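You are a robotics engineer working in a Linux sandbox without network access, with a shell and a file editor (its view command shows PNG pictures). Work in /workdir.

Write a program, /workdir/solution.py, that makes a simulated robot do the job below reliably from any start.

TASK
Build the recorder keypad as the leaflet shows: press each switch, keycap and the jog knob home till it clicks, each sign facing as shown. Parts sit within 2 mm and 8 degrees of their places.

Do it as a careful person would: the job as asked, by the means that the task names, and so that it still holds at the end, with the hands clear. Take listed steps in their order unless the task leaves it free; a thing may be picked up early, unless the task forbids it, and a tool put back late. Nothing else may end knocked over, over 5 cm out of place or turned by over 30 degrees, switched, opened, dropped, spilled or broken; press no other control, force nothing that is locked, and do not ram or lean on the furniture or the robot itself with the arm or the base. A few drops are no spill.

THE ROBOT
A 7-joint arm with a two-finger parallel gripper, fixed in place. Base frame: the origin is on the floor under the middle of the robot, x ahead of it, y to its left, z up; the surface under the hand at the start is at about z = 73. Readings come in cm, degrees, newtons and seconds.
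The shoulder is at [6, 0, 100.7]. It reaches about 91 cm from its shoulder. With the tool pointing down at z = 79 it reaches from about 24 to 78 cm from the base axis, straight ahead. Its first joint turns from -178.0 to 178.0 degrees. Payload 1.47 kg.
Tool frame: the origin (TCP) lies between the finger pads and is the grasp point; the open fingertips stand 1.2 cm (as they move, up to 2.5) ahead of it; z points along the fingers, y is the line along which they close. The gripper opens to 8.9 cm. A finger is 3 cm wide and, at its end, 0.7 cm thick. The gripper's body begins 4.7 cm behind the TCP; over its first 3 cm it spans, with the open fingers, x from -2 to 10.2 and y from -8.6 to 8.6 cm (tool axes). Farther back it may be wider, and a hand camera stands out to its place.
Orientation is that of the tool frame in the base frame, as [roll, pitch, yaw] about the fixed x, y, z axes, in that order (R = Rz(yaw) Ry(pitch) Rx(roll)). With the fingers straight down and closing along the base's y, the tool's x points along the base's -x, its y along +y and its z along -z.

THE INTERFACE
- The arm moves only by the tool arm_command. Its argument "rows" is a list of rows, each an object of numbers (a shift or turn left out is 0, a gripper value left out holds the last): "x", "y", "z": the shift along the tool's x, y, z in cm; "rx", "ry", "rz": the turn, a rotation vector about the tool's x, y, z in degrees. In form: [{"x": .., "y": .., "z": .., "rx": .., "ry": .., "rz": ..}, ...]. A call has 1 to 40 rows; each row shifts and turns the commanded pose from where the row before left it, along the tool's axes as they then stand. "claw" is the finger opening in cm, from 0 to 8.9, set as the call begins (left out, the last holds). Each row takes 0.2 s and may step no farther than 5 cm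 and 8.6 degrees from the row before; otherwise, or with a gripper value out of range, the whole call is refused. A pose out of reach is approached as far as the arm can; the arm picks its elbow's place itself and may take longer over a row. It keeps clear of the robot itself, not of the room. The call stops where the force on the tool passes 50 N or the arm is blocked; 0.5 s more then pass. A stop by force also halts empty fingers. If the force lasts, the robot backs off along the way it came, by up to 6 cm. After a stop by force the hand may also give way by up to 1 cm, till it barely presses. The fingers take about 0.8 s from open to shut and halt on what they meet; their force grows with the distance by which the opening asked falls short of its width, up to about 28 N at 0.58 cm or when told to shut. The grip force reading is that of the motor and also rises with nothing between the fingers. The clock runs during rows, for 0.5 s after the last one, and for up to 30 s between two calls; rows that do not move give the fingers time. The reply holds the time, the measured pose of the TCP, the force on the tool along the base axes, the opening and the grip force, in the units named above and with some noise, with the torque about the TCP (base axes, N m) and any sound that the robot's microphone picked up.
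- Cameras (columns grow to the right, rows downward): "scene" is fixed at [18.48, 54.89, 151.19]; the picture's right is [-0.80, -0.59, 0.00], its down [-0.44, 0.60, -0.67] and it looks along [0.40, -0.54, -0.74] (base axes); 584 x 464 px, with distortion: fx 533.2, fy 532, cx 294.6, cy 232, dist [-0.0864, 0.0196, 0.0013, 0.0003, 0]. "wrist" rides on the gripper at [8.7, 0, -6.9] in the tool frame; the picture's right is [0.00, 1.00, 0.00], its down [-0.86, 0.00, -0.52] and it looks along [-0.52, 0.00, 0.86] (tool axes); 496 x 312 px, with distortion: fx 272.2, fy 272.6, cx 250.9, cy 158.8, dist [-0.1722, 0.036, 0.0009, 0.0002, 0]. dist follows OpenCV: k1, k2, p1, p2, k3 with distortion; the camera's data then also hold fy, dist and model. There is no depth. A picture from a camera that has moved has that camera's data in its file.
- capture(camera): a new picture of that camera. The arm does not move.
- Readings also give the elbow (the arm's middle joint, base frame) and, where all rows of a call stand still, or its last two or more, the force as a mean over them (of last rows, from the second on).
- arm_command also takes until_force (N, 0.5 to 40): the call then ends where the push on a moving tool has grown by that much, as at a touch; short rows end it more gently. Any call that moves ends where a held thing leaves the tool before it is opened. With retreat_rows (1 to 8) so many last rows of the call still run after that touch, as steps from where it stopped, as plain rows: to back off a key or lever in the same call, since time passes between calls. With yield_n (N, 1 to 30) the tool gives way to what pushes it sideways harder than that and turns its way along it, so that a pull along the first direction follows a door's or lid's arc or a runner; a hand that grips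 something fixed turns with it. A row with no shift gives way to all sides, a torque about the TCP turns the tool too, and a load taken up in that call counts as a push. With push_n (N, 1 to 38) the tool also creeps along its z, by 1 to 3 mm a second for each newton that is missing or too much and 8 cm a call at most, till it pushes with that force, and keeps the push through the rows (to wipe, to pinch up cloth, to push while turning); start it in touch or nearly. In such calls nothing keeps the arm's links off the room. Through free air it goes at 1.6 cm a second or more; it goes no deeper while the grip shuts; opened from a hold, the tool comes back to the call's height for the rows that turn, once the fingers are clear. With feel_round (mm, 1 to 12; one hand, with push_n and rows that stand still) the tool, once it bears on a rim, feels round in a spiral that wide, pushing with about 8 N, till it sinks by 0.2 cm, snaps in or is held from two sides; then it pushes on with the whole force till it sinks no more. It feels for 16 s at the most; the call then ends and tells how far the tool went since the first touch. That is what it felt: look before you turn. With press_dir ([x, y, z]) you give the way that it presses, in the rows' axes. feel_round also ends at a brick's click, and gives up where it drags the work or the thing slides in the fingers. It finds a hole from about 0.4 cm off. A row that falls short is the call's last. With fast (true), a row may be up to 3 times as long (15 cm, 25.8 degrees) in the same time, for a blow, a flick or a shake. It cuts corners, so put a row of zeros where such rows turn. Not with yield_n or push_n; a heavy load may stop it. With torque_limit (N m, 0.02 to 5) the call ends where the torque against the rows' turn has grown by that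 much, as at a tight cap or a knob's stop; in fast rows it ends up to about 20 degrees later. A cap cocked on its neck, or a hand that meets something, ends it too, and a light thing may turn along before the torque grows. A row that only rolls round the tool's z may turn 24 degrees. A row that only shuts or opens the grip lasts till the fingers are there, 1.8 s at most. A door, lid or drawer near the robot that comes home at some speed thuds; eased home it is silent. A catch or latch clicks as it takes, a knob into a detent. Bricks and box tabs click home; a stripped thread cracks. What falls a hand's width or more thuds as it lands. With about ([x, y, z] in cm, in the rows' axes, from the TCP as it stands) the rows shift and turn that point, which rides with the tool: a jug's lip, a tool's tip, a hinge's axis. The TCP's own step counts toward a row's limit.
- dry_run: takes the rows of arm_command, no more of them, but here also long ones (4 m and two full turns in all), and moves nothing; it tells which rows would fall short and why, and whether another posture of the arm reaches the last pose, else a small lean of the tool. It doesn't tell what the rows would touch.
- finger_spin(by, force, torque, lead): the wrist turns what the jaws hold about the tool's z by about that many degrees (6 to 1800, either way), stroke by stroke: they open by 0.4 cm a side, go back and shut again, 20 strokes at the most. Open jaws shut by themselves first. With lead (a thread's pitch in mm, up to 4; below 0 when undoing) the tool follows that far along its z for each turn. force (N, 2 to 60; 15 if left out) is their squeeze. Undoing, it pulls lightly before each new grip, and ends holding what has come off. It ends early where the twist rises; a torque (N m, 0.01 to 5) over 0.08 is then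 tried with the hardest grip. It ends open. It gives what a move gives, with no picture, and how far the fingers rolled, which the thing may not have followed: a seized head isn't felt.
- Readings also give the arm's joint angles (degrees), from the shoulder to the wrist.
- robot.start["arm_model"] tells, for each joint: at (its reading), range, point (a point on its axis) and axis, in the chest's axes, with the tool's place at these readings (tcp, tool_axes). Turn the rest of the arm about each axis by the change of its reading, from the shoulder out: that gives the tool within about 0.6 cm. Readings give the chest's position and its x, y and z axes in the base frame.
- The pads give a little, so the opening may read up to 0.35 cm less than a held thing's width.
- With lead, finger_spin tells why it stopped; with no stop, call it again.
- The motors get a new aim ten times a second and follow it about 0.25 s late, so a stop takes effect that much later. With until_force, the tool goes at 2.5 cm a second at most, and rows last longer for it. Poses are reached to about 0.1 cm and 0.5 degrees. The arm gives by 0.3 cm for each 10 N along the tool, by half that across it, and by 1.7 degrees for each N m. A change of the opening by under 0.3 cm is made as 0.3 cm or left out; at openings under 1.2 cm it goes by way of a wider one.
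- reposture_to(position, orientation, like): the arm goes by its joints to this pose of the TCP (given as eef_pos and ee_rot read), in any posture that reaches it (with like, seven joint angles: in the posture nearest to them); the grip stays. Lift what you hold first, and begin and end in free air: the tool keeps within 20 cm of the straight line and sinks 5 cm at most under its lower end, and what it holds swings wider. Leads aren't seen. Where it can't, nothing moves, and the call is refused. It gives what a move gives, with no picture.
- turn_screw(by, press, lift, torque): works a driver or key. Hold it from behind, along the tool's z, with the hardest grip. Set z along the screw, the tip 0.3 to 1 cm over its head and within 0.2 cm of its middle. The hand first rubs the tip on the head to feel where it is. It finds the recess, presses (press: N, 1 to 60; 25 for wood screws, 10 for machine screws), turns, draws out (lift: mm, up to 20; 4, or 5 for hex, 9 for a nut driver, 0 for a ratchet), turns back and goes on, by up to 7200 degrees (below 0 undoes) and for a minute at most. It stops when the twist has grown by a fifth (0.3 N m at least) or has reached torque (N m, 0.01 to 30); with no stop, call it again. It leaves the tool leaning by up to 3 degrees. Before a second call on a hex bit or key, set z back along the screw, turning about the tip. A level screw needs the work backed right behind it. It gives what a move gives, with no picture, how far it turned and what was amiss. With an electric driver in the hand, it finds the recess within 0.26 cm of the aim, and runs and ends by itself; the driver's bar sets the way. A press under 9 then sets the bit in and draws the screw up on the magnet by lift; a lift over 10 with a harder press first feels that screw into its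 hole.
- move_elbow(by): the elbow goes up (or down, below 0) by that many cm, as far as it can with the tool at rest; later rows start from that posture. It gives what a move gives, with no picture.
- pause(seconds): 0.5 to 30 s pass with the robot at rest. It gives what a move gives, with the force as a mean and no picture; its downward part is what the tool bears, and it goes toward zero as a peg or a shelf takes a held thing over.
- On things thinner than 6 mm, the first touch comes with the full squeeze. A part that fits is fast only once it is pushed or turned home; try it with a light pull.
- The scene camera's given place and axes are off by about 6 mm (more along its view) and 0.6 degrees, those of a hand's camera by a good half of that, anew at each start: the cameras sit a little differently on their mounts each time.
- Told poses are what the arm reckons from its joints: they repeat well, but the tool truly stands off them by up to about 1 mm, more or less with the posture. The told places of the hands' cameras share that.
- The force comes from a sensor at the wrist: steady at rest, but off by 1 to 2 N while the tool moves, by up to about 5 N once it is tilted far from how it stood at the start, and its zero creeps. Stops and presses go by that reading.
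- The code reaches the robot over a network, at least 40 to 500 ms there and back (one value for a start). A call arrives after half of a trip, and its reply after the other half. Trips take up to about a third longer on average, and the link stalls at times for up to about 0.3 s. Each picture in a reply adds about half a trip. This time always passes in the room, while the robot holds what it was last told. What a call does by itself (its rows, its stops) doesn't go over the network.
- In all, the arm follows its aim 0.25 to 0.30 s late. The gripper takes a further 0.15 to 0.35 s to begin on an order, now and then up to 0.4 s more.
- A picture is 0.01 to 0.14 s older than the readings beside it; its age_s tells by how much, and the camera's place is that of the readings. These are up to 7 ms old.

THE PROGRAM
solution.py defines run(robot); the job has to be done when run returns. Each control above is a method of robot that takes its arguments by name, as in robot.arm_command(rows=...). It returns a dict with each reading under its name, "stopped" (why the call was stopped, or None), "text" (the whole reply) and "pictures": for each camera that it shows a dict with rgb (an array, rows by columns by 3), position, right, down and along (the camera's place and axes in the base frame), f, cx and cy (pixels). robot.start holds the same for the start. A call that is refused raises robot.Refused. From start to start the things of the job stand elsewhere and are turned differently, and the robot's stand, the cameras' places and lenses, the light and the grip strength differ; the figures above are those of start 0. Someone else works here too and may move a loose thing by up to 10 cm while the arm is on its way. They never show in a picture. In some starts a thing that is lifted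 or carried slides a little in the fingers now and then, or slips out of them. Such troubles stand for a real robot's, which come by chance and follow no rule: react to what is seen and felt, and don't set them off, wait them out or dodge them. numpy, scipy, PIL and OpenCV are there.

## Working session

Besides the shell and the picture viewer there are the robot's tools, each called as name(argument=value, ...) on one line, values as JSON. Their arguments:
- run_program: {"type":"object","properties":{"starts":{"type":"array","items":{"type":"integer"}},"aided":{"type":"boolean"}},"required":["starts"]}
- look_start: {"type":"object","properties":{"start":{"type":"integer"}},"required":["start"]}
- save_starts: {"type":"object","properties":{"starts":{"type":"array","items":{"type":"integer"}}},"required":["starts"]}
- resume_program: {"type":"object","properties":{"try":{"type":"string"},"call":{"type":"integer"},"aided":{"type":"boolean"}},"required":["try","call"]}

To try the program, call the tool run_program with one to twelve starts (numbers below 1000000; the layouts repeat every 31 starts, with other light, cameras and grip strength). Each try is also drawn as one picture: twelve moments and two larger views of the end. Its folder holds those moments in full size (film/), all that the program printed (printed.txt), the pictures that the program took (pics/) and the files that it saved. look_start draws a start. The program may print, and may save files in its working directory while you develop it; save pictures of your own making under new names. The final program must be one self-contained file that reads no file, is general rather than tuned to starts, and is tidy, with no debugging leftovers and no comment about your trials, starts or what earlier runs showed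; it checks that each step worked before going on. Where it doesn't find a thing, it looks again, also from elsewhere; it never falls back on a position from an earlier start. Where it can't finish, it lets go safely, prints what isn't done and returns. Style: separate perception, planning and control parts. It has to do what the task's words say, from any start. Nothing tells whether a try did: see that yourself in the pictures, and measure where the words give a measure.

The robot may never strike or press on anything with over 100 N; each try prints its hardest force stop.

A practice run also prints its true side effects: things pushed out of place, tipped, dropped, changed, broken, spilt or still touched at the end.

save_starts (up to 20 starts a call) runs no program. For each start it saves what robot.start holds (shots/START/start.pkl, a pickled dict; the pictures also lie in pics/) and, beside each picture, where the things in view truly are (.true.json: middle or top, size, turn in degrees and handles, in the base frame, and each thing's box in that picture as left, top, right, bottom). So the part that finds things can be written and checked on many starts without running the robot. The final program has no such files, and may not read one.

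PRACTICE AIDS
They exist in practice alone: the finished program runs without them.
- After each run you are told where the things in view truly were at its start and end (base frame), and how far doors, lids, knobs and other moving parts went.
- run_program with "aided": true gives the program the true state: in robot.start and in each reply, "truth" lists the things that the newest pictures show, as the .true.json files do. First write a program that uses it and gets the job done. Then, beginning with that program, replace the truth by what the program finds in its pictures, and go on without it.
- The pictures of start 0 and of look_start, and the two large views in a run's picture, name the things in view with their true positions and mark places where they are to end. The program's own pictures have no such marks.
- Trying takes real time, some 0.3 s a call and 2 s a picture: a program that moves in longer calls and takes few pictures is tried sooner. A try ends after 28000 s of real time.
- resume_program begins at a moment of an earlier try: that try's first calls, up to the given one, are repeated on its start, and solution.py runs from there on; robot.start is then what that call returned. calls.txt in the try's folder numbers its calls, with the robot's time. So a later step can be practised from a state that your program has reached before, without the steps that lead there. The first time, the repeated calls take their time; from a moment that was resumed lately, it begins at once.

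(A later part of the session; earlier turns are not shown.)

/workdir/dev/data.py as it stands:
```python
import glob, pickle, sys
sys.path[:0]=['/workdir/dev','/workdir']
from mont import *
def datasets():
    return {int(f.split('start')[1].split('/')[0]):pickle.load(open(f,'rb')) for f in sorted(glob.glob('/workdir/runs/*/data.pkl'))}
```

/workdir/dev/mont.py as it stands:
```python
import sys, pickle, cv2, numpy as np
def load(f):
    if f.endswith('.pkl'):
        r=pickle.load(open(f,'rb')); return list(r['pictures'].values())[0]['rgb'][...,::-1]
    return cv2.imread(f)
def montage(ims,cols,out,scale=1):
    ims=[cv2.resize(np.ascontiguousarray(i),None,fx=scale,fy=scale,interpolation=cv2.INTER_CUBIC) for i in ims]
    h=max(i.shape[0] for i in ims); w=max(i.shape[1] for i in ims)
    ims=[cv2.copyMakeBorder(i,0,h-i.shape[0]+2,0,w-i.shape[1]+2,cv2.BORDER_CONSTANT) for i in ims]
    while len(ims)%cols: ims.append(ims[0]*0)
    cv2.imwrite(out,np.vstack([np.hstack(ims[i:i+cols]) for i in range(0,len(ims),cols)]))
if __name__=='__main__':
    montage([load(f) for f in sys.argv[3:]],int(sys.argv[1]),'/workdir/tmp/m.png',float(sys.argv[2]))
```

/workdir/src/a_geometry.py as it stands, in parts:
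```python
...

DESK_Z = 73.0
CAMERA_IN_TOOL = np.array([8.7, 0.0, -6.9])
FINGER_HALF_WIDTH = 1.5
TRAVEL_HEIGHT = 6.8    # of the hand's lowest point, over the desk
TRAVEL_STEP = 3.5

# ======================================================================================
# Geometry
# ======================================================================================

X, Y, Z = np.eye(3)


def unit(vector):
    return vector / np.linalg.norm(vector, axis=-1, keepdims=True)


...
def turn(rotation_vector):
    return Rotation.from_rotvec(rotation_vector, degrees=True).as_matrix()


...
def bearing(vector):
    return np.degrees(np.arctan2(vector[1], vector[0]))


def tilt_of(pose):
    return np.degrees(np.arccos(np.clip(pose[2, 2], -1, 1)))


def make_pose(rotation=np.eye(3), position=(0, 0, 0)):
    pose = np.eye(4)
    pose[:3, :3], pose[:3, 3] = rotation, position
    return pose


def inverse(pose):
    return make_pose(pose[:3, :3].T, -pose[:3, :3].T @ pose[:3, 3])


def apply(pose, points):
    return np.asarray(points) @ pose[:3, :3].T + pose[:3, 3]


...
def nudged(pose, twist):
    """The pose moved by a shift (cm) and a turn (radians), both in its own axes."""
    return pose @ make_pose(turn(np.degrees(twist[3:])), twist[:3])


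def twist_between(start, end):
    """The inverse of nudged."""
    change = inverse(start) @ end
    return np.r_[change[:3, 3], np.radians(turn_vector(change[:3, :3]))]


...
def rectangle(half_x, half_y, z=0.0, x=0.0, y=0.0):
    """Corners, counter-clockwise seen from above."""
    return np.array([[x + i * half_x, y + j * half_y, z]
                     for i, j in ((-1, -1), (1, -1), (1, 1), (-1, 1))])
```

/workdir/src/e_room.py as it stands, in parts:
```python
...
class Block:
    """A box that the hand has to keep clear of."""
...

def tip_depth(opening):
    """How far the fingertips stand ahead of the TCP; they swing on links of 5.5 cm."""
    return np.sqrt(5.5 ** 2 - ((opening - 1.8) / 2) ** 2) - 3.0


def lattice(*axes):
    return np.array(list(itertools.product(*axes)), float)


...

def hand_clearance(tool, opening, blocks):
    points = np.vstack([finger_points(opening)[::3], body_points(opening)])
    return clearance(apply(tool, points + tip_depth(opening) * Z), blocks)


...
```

View /workdir/tmp/m.png

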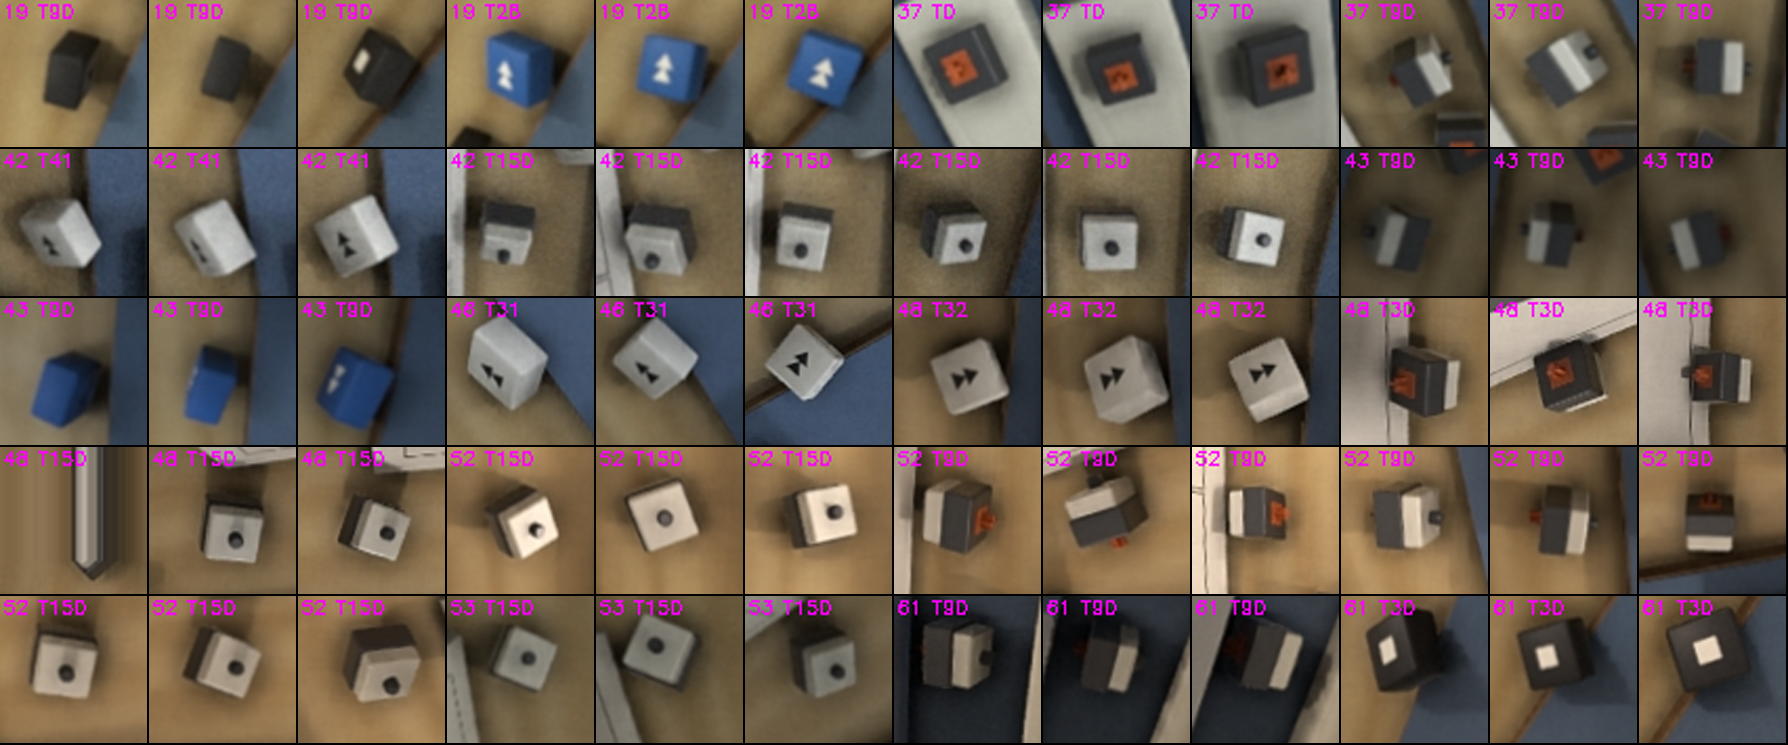

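```bash
cd /workdir
python3 - <<'E'
s=open('/workdir/src/e_room.py').read()
i=s.index('def tip_depth'); j=s.index('def hand_clearance')
hand=s[i:j]
k=s.index('def tip_depth')
blocks=s[:k]
open('/workdir/src/e_room.py','w').write(s[j:])
open('/workdir/src/a_geometry.py','a').write(blocks+hand)
E
cat > src/b_picture.py <<'E'
# ======================================================================================
# Perception: pictures and colours
# ======================================================================================

BOARD_RGB = np.array([66.0, 86.0, 114.0])
WOOD_RGB = np.array([172.0, 146.0, 102.0])


def tones(rgb):
    """Log colour as (blue over red, green over both, brightness)."""
    mix = np.array([[-1, 0, 1], [-0.5, 1, -0.5], [1 / 3, 1 / 3, 1 / 3]], np.float32)
    return np.log(np.asarray(rgb, np.float32) + 8) @ mix.T


def blur(image, sigma):
    return cv2.GaussianBlur(image.astype(np.float32), (0, 0), sigma)


def spread(image, weight, sigma):
    """Smooths an image by its weighted pixels alone, which also fills in the others."""
    weight = weight.astype(np.float32)
    overall = (image * weight[..., None]).sum(axis=(0, 1)) / (weight.sum() + 1e-6)
    return ((blur(image * weight[..., None], sigma) + 1e-3 * overall)
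            / (blur(weight, sigma)[..., None] + 1e-3))


def sample(image, pixels):
    """Image values at (rows, columns, 2) pixel places; zero outside the image."""
    return cv2.remap(image, pixels.astype(np.float32), None, cv2.INTER_LINEAR)


@dataclass
class Mount:
    """How the hand's camera truly sits, relative to where it is told to be."""
    correction: np.ndarray = field(default_factory=make_pose)
    margin: int = 12    # pixels by which the fingers may be off in a picture


class Picture:
    """A picture of the hand's camera, with its lens and its place."""

    def __init__(self, data, tool, opening, mount):
        self.rgb = data["rgb"].astype(np.float32)
        axes = np.column_stack([data["right"], data["down"], data["along"]])
        self.told = make_pose(Rotation.from_matrix(axes).as_matrix(), data["position"])
        self.focal = np.array([data["f"], data.get("fy", data["f"])])
        self.centre = np.array([data["cx"], data["cy"]])
        self.distortion = data.get("dist", np.zeros(5))
        self.tool, self.mount = tool, mount
        self.free = self._beside_fingers(opening)
        self.tones = self._evenly_lit_tones()

    @property
    def camera(self):
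        return self.told @ self.mount.correction

    def pixels(self, points):
        """Pixel places of points given in the camera's axes."""
        k1, k2, p1, p2, k3 = self.distortion
        x, y = np.moveaxis(points[..., :2] / np.maximum(points[..., 2:], 0.5), -1, 0)
        r2 = x * x + y * y
        capped = np.minimum(r2, 2.5)
        radial = 1 + capped * (k1 + capped * (k2 + capped * k3))
        return np.stack([x * radial + 2 * p1 * x * y + p2 * (r2 + 2 * x * x),
                         y * radial + 2 * p2 * x * y + p1 * (r2 + 2 * y * y)],
                        axis=-1) * self.focal + self.centre

    def project(self, points):
        return self.pixels(apply(inverse(self.camera), points))

    def outline(self, points):
        return cv2.convexHull(np.round(self.project(points)).astype(np.int32))

    def shows(self, point):
        around = self.project(point + rectangle(0.7, 0.7))
        return sample(self.free, around[None]).min() > 0.99

    def _beside_fingers(self, opening):
        hidden = np.zeros(self.rgb.shape[:2], np.uint8)
        width = [-FINGER_HALF_WIDTH, FINGER_HALF_WIDTH]
        finger = np.vstack([lattice(width, [0, 0.7], [0]), lattice(width, [0, 1.5], [-1.6, -4.6])])
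        knuckle = np.vstack([lattice([-1.9, 1.9], [0.2, 1.9], [-3.2]),
                             lattice([-1.9, 1.9], [-0.6, 4.6], [-6.8])])
        for piece, side in itertools.product((finger, knuckle), (1, -1)):
            points = (piece + [0, opening / 2, tip_depth(opening)]) * [1, side, 1]
            cv2.fillConvexPoly(hidden, self.outline(apply(self.tool, points)), 1)
        size = 2 * self.mount.margin + 1
        return 1 - cv2.dilate(hidden, np.ones((size, size), np.uint8)).astype(np.float32)

    def _evenly_lit_tones(self):
        """Takes out the colour cast and the shadows, with the board and the desk as references."""
        raw = tones(blur(self.rgb, 0.7))
        small, free = raw[::4, ::4], self.free[::4, ::4] > 0
        light = np.zeros_like(small)
        for sigma, limits in ((40, (0.25, 0.12, 1.0)), (12, (0.2, 0.07, 0.7)), (4, (0.17, 0.06, 0.6))):
            bluish = (small - light)[..., :1] > 0
            offset = small - np.where(bluish, tones(BOARD_RGB), tones(WOOD_RGB))
            known = free & np.all(np.abs(offset - light) < limits, axis=-1)
            light = spread(offset, ndimage.binary_erosion(known), sigma)
        return raw - cv2.resize(light, raw.shape[1::-1])


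E
cat > src/b_scene.py <<'E'
# ======================================================================================
# Perception: the work board, the holder, the leaflet and the case
# ======================================================================================


def rim(corners, spacing):
    """Points along a level outline, each with the direction that leads out of the outline."""
    rows = []
    for start, end in zip(corners, np.roll(corners, -1, axis=0)):
        length = np.linalg.norm(end - start)
        along = (end - start) / length
        for distance in np.linspace(0.4, length - 0.4, max(2, round(length / spacing))):
            rows.append(np.r_[start + distance * along, np.cross(along, Z)])
    return np.array(rows)


def measure_edges(picture, pose, edges, reach):
    """Finds the rim points that stand out against what lies behind them.

    Gives those points, where they are seen and the edge's direction of search in the picture.
    """
    eye = apply(inverse(pose), picture.camera[:3, 3])
    edges = edges[np.sum((eye - edges[:, :3]) * edges[:, 3:], axis=1) < -0.3]
    points, outward = edges[:, :3], edges[:, 3:]
    if not len(points):
        return points, np.zeros((0, 2)), np.zeros((0, 2))
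    pixels = picture.project(apply(pose, points))
    along = unit(picture.project(apply(pose, points + 0.05 * np.cross(Z, outward))) - pixels)
    across = along[:, ::-1] * [1, -1]
    steps = np.arange(-reach - 1, reach + 1.1, 0.5)
    lines = pixels[:, None] + steps[:, None] * across[:, None]
    profile = np.mean([sample(picture.rgb, lines + k * along[:, None]) for k in range(-3, 4)], axis=0)
    slope = np.linalg.norm(ndimage.gaussian_filter1d(profile, 1.6, axis=1, order=1), axis=-1)
    peak = 2 + np.argmax((slope * np.exp(-0.5 * (steps / reach) ** 2))[:, 2:-2], axis=1)
    rows = np.arange(len(peak))
    peak += np.argmax([slope[rows, peak + k] for k in (-1, 0, 1)], axis=0) - 1
    before, top, after = (slope[rows, peak + k] for k in (-1, 0, 1))
    offset = steps[peak] + 0.25 * (after - before) / np.maximum(2 * top - before - after, 1e-6)
    good = (top > 2.5) & (top >= np.maximum(before, after)) & (sample(picture.free, lines).min(axis=1) > 0.99)
    return points[good], (pixels + offset[:, None] * across)[good], across[good]


def fit_edges(pictures, pose, edges, leeway, reaches=(8, 4, 2.5), mount=None):
    """Moves a pose till its edges match the pictures; with a mount, that is corrected too.

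    `leeway` tells how far each of the pose's six values may be off. Gives the pose and the
    number of points that match.
    """
    start = pose
    leeway = np.r_[leeway, [0.4] * 3, [0.01] * 3] if mount else np.asarray(leeway)

    def misfit(change, measured):
        correction = nudged(mount.correction, change[6:]) if mount else pictures[0].mount.correction
        moved = nudged(pose, change[:6])
        return np.concatenate([
            np.sum((picture.pixels(apply(inverse(picture.told @ correction) @ moved, points)) - seen)
                   * across, axis=1) for picture, (points, seen, across) in zip(pictures, measured)])

    for reach in reaches:
        measured = [measure_edges(picture, pose, edges, reach) for picture in pictures]
        for scale in (reach / 2, reach / 3, reach / 5):
            error = misfit(np.zeros(len(leeway)), measured)
            slopes = np.column_stack([(misfit(step, measured) - error) / 1e-4
                                      for step in 1e-4 * np.eye(len(leeway))])
            weighted = slopes.T / (scale ** 2 + error ** 2)
            gone = twist_between(start, pose)
            if mount:
                gone = np.r_[gone, twist_between(np.eye(4), mount.correction)]
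            change = -np.linalg.solve(weighted @ slopes + np.diag(leeway ** -2.0),
                                      weighted @ error + gone / leeway ** 2)
            pose = nudged(pose, change[:6])
            if mount:
                mount.correction = nudged(mount.correction, change[6:])
    return pose, int(np.sum(np.abs(misfit(np.zeros(len(leeway)), measured)) < 1.0))


class Plan:
    """A grid over the desk on which pictures are laid out as if seen from above."""
    CELL = 0.3

    def __init__(self, low=(28.0, -66.0), high=(94.0, 66.0)):
        self.xy = np.stack(np.meshgrid(*(np.arange(a, b, self.CELL) for a, b in zip(low, high))), axis=-1)

    def points(self, z):
        return np.dstack([self.xy, np.full(self.xy.shape[:2], z)])

    def lay_out(self, pictures, images, z):
        """The mean of one image per picture, on the level z, and the weight of what was seen."""
        total, weights = 0.0, 0.0
        points = self.points(z)
        for picture, image in zip(pictures, images):
            pixels = picture.project(points)
            nearness = (25 / np.linalg.norm(points - picture.camera[:3, 3], axis=-1)) ** 2
            weight = sample(picture.free, pixels) * nearness
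            total, weights = total + weight * sample(image.astype(np.float32), pixels), weights + weight
        return (total / (weights + 1e-6)).astype(np.float32), weights

    def find(self, layout, z, pattern, radius, yaws, allowed=True):
        """The pose on the level z at which a pattern (a function of x and y) fits best."""
        steps = np.arange(-round(radius / self.CELL), round(radius / self.CELL) + 1) * self.CELL
        grid = np.stack(np.meshgrid(steps, steps), axis=-1)
        best, found = -np.inf, None
        for yaw in yaws:
            x, y = np.moveaxis(grid @ turn(yaw * Z)[:2, :2], -1, 0)
            score = cv2.filter2D(layout, -1, pattern(x, y).astype(np.float32), borderType=cv2.BORDER_REPLICATE)
            score = np.where(allowed, score, -np.inf)
            if score.max() > best:
                best = score.max()
                found = make_pose(turn(yaw * Z), self.points(z).reshape(-1, 3)[score.argmax()])
        return found


def slab_pattern(half):
    """Rewards what fills a rectangle and penalises what goes on around it."""
    def pattern(x, y):
        outside = np.maximum(np.abs(x) - half[0], np.abs(y) - half[1])
        inside, around = outside < 0, (outside > 0.3) & (outside < 2.0)
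        return inside / inside.sum() - around / around.sum()
    return pattern


def leaflet_pattern(x, y):
    """The sheet's pale foot, with bare desk before and beside it."""
    foot = (x > 0) & (x < 1.2) & (np.abs(y) < LEAFLET_HALF[1])
    bare = (x > -1.2) & (x < 1.2) & (np.abs(y) < LEAFLET_HALF[1] + 4) & ~foot
    return foot * 1.0 - bare


def is_pale(picture):
    return (np.abs(picture.tones[..., 0]) < 0.25) & (picture.tones[..., 2] > 4.45)


def find_board(pictures):
    """The middle of the blue board's top; its x runs along the board and its y away from the robot."""
    plan = Plan()
    blue = [np.all(np.abs(picture.tones - tones(BOARD_RGB)) < (0.2, 0.08, 0.7), axis=-1)
            for picture in pictures]
    layout, _ = plan.lay_out(pictures, blue, BOARD_Z)
    if layout.sum() * Plan.CELL ** 2 < BOARD_HALF[0] * BOARD_HALF[1]:
        return None
    return plan.find(layout, BOARD_Z, slab_pattern(BOARD_HALF), 37, range(-150, -29, 2))


def case_edges(open_holes):
    holes = [rim(rectangle(HOLE_HALF, HOLE_HALF, 0, *KEY_PLACES[i][:2])[::-1], 0.5) for i in open_holes]
    return np.vstack([rim(rectangle(*CASE_HALF[:2]), 0.5), *holes])


def find_case(pictures, open_holes):
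    """The middle of the case's top; its x points to the knob's end."""
    plan, z = Plan(), BOARD_Z + 2 * CASE_HALF[2]
    layout, _ = plan.lay_out(pictures, map(is_pale, pictures), z)

    def pattern(x, y):
        keys = np.any([np.maximum(np.abs(x - a), np.abs(y - b)) < 0.7 for a, b, _ in KEY_PLACES], axis=0)
        return slab_pattern(CASE_HALF)(x, y) - 0.25 * keys / keys.sum()

    rough = plan.find(layout, z, pattern, 14, range(0, 360, 4))
    pose, matches = fit_edges(pictures, rough, case_edges(open_holes), (1, 1, 0.5, 0.04, 0.04, 0.1))
    return pose if matches >= 50 else None


class Bench:
    """The things that stay where they are: the board, the switch holder and the leaflet."""

    def __init__(self, pictures):
        plan, level = Plan(), (1, 1, 0.05, 1e-4, 1e-4, 0.05)
        self.board, _ = fit_edges(pictures, find_board(pictures), rim(rectangle(*BOARD_HALF[:2]), 1), level)
        along, away, _ = np.moveaxis(apply(inverse(self.board), plan.points(DESK_Z)), -1, 0)
        pale = [is_pale(picture) for picture in pictures]

        z = BOARD_Z + 2 * HOLDER_HALF[2]
        rough = plan.find(plan.lay_out(pictures, pale, z)[0], z, slab_pattern(HOLDER_HALF), 15,
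                          range(-180, 0, 3), np.abs(away) < BOARD_HALF[1] + 3)
        self.holder, _ = fit_edges(pictures, rough, rim(rectangle(*HOLDER_HALF[:2]), 0.7), level, (5, 2.5))

        facing = bearing(self.board[:3, 1])
        self.leaflet = plan.find(plan.lay_out(pictures, pale, DESK_Z)[0], DESK_Z, leaflet_pattern, 26,
                                 facing + np.arange(-20, 20.1, 0.5),
                                 (away > BOARD_HALF[1]) & (away < BOARD_HALF[1] + 14) & (np.abs(along) < 20))

    def blocks(self):
        sheet = self.leaflet @ make_pose(turn(-LEAFLET_SLOPE * Y)) @ make_pose(position=LEAFLET_HALF[0] * X)
        return {"board": block_under(self.board, BOARD_HALF), "holder": block_under(self.holder, HOLDER_HALF),
                "leaflet": block_under(sheet, LEAFLET_HALF)}


def block_under(top, half):
    return Block(top @ make_pose(position=-half[2] * Z), half)


E
python3 - <<'E'
s=open('/workdir/src/a_geometry.py').read()
s=s.replace('''DESK_Z = 73.0
''','''DESK_Z = 73.0

# Half sizes of the things on the desk.
BOARD_HALF = np.array([32.0, 12.0, 0.4])
HOLDER_HALF = np.array([12.0, 1.7, 0.6])
LEAFLET_HALF = np.array([16.0, 21.0, 2.5])    # up the sheet, across it, and the stand behind it
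LEAFLET_SLOPE = 57.0
BOARD_Z = DESK_Z + 2 * BOARD_HALF[2]

# The case, measured from the middle of its top.
CASE_HALF = np.array([10.5, 4.0, 1.1])
HOLE_HALF = 0.72
KEY_PLACES = [np.array([-8.6 + 2.4 * i, 0.6, 0.0]) for i in range(6)]
SHAFT_PLACE = np.array([7.65, 0.2, 0.0])

''')
open('/workdir/src/a_geometry.py','w').write(s)
E
cat > dev/build.sh <<'E'
#!/bin/sh
cd /workdir; cat src/[a-z]_*.py > dev/lib.py
E
chmod +x dev/build.sh; dev/build.sh
cat > dev/t_scene.py <<'E'
from data import *; from lib import *; import time
D=datasets(); S={}
np.set_printoptions(suppress=True,precision=2,linewidth=200)
for k,d in D.items():
    t0=time.time(); m=Mount()
    P=lambda tags:[Picture(p['pic'],p['tool'],p['w'],m) for p in d['pics'] if p['tag'] in tags]
    ov,sv,cs=P(['over']),P(['survey']),P(['case'])
    b=find_board(ov); c=find_case(ov+sv,range(6))
    c2,n=fit_edges(cs+sv,c,case_edges(range(6)),(1,1,1,.1,.1,.1),(14,8,4,2.5,2.5),m)
    B=Bench(ov+sv)
    f=lambda p:f"{p[:3,3]} {bearing(p[:3,0]):.1f} T{tilt_of(p):.2f}"
    print(k,'board',f(b),f(B.board),'holder',f(B.holder),'leaf',f(B.leaflet))
    tw=twist_between(np.eye(4),m.correction)
    print('    case',f(c),'->',f(c2),n,'mount',tw[:3],np.degrees(tw[3:]),f'{time.time()-t0:.1f}s')
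    print('    single', *[(twist_between(c2,fit_edges([p],c2,case_edges(range(6)),(1,1,1,1e-4,1e-4,.1))[0])[:3]*10) for p in cs])
    S[k]=(m.correction,c2,B)
pickle.dump(S,open('/workdir/tmp/scenes.pkl','wb'))
E
cd dev; python3 t_scene.py
```

```text
17 board [59.8  8.4 73.8] -90.0 T0.00 [59.95 12.36 73.64] -90.0 T0.00 holder [68.45 12.37 74.96] -90.0 T0.00 leaf [77.8 11.4 73. ] 1.0 T0.00
    case [58.86 12.88 75.6 ] -89.9 T0.25 -> [58.97 12.34 75.92] -89.9 T0.34 846 mount [ 0.05  0.53 -0.27] [0.01 0.14 0.24] 2.8s
    single [ 0.05 -0.09 -0.23] [ 0.33  0.09 -0.43] [0.07 0.06 0.4 ] [-0.14 -0.01  0.01] [-0.12  0.03 -0.07]
19 board [59.8  2.1 73.8] -90.0 T0.00 [59.94  2.26 73.72] -90.1 T0.00 holder [ 48.1  -45.46  75.  ] 180.0 T0.00 leaf [78.1  1.8 73. ] 0.4 T0.00
    case [58.76  2.16 76.31] -90.0 T1.98 -> [58.93  2.26 76.02] -90.0 T0.35 817 mount [-0.23  0.16  0.22] [0.13 0.14 0.4 ] 2.5s
    single [ 0.06  0.12 -0.03] [ 0.2  -0.14  0.13] [-0.17  0.05  0.4 ] [ 0.12 -0.01 -0.4 ] [ 0.19  0.05 -0.13]
37 board [60.4  8.4 73.8] -90.0 T0.00 [60.15 17.33 73.78] -90.0 T0.00 holder [68.64 17.36 75.09] -90.0 T0.00 leaf [77.2 16.5 73. ] 1.5 T0.00
    case [59.25 17.64 76.16] -89.9 T0.86 -> [59.1  17.34 76.04] -89.9 T0.61 933 mount [-0.26  0.21  0.04] [-0.2   0.28 -0.04] 2.6s
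    single [-0.07  0.    0.02] [ 0.4  -0.09 -0.17] [-0.03  0.02 -0.42] [-0.26  0.02  0.19] [ 0.02 -0.33 -0.11] [0.26 0.4  0.43]
42 board [58.9  8.4 73.8] -90.0 T0.00 [60.04 12.4  73.71] -90.0 T0.00 holder [68.52 12.39 75.05] -90.0 T0.00 leaf [76.6 11.7 73. ] -0.5 T0.00
    case [58.57 12.23 75.37] -89.9 T0.56 -> [59.02 12.37 76.01] -89.9 T0.74 943 mount [ 0.22 -0.07 -0.64] [0.14 0.54 0.37] 2.7s
    single [ 0.11 -0.22 -0.72] [ 0.42  0.19 -0.69] [ 0.29  0.07 -0.2 ] [-0.23  0.09  0.64] [-0.35 -0.   -0.06] [-0.32  0.03  0.14]
43 board [ 59.8 -17.4  73.8] -90.0 T0.00 [ 59.93 -17.74  73.69] -90.0 T0.00 holder [ 68.45 -17.77  74.99] -90.1 T0.00 leaf [ 78.1 -18.   73. ] -0.5 T0.00
    case [ 59.23 -17.33  75.47] -90.0 T2.21 -> [ 58.94 -17.73  75.96] -90.0 T0.63 956 mount [ 0.26 -0.26 -0.57] [0.32 0.08 0.12] 2.8s
    single [ 0.04 -0.27  0.09] [-0.06  0.08  0.06] [-0.37  0.28  0.59] [ 0.07 -0.14 -0.29] [ 0.05  0.02 -0.05] [ 0.26 -0.02  0.14]
46 board [64.3  8.7 73.8] -90.0 T0.00 [64.97 12.34 73.68] -89.9 T0.00 holder [73.42 12.29 75.01] -89.9 T0.00 leaf [83.2 12.3 73. ] 0.1 T0.00
    case [63.44 12.57 75.81] -89.9 T0.20 -> [63.93 12.3  75.91] -89.9 T0.94 885 mount [ 0.28  0.33 -0.1 ] [0.09 0.49 0.16] 2.5s
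    single [-0.22 -0.1   0.02] [-0.17  0.17 -0.13] [-0.03 -0.11 -0.13] [-0.13 -0.03  0.28] [ 0.04 -0.14 -0.45] [-0.01  0.28 -0.21]
48 board [60.1  8.4 73.8] -90.0 T0.00 [60.   12.33 73.66] -90.0 T0.00 holder [68.48 12.29 74.99] -90.0 T0.00 leaf [77.8 11.4 73. ] 0.0 T0.00
    case [59.08 12.24 75.32] -90.0 T1.00 -> [59.   12.27 75.92] -90.0 T0.65 971 mount [-0.08 -0.03 -0.63] [-0.02 -0.01 -0.16] 2.6s
    single [-0.01 -0.07 -0.14] [-0.04  0.02 -0.08] [ 0.35  0.06 -0.07] [-0.29  0.13  0.59] [-0.11 -0.02 -0.24] [-0.19  0.01 -0.04]
52 board [60.1  8.4 73.8] -90.0 T0.00 [60.   12.32 73.68] -90.0 T0.00 holder [68.48 12.31 75.01] -90.1 T0.00 leaf [78.1 12.6 73. ] -0.5 T0.00
    case [58.97 12.32 76.45] -90.0 T0.58 -> [58.99 12.32 75.94] -90.1 T0.61 917 mount [-0.1   0.04  0.5 ] [ 0.12  0.27 -0.12] 2.6s
    single [-0.08  0.01  0.12] [ 0.17 -0.07 -0.15] [ 0.04  0.02 -0.11] [-0.21  0.09  0.43] [-0.04 -0.07 -0.48] [-0.07  0.01 -0.18]
53 board [59.8  8.4 73.8] -90.0 T0.00 [60.03 12.2  73.7 ] -90.1 T0.00 holder [68.5  12.17 75.02] -90.1 T0.00 leaf [78.1 12.3 73. ] -0.6 T0.00
    case [47.47 -1.67 76.08] -4.4 T3.39 -> [47.71 -1.91 75.72] -4.4 T3.78 736 mount [-0.22  0.16  0.34] [-0.02  0.68  0.07] 2.8s
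    single [-0.32  0.24 -0.64] [0.39 0.14 0.36] [-0.06 -0.08 -0.23] [-0.37  0.17 -0.83] [-0.06 -0.01 -0.2 ] [ 0.19 -0.66  0.53]
61 board [60.4  1.8 73.8] -90.0 T0.00 [60.07  2.3  73.71] -90.1 T0.00 holder [ 48.4  -45.31  75.  ] 179.9 T0.00 leaf [78.1  2.1 73. ] 0.4 T0.00
    case [59.21  1.91 76.06] -90.1 T1.01 -> [59.02  2.32 75.97] -90.0 T0.71 926 mount [0.26 0.34 0.1 ] [-0.1  -0.18 -0.19] 2.5s
    single [-0.09 -0.01  0.04] [ 0.01 -0.05 -0.22] [-0.07  0.2   0.48] [ 0.01 -0.12 -0.18] [ 0.01 -0.14 -0.23] [0.01 0.13 0.17]
```

```bash
cd /workdir; ls; ls src dev tmp runs | head -150
```

```text
dev
pics
runs
shots
solution.py
src
start0
tmp
dev:
base0.py
build.sh
collect.py
data.py
lib.py
mont.py
t_scene.py

runs:
003_start22
004_start0
005_start0
006_start0
007_start0
008_start17
008_start19
009_start37
009_start42
009_start43
009_start46
009_start48
009_start52
009_start53
009_start61

src:
a_geometry.py
b_picture.py
b_scene.py
d_kinematics.py
e_room.py

tmp:
leaf.py
m.png
m1.png
s0.png
s1.png
s10.png
s11.png
s2.png
s3.png
s4.png
s5.png
s6.png
s7.png
s8.png
s9.png
scenes.pkl
truth.py
z.py
```

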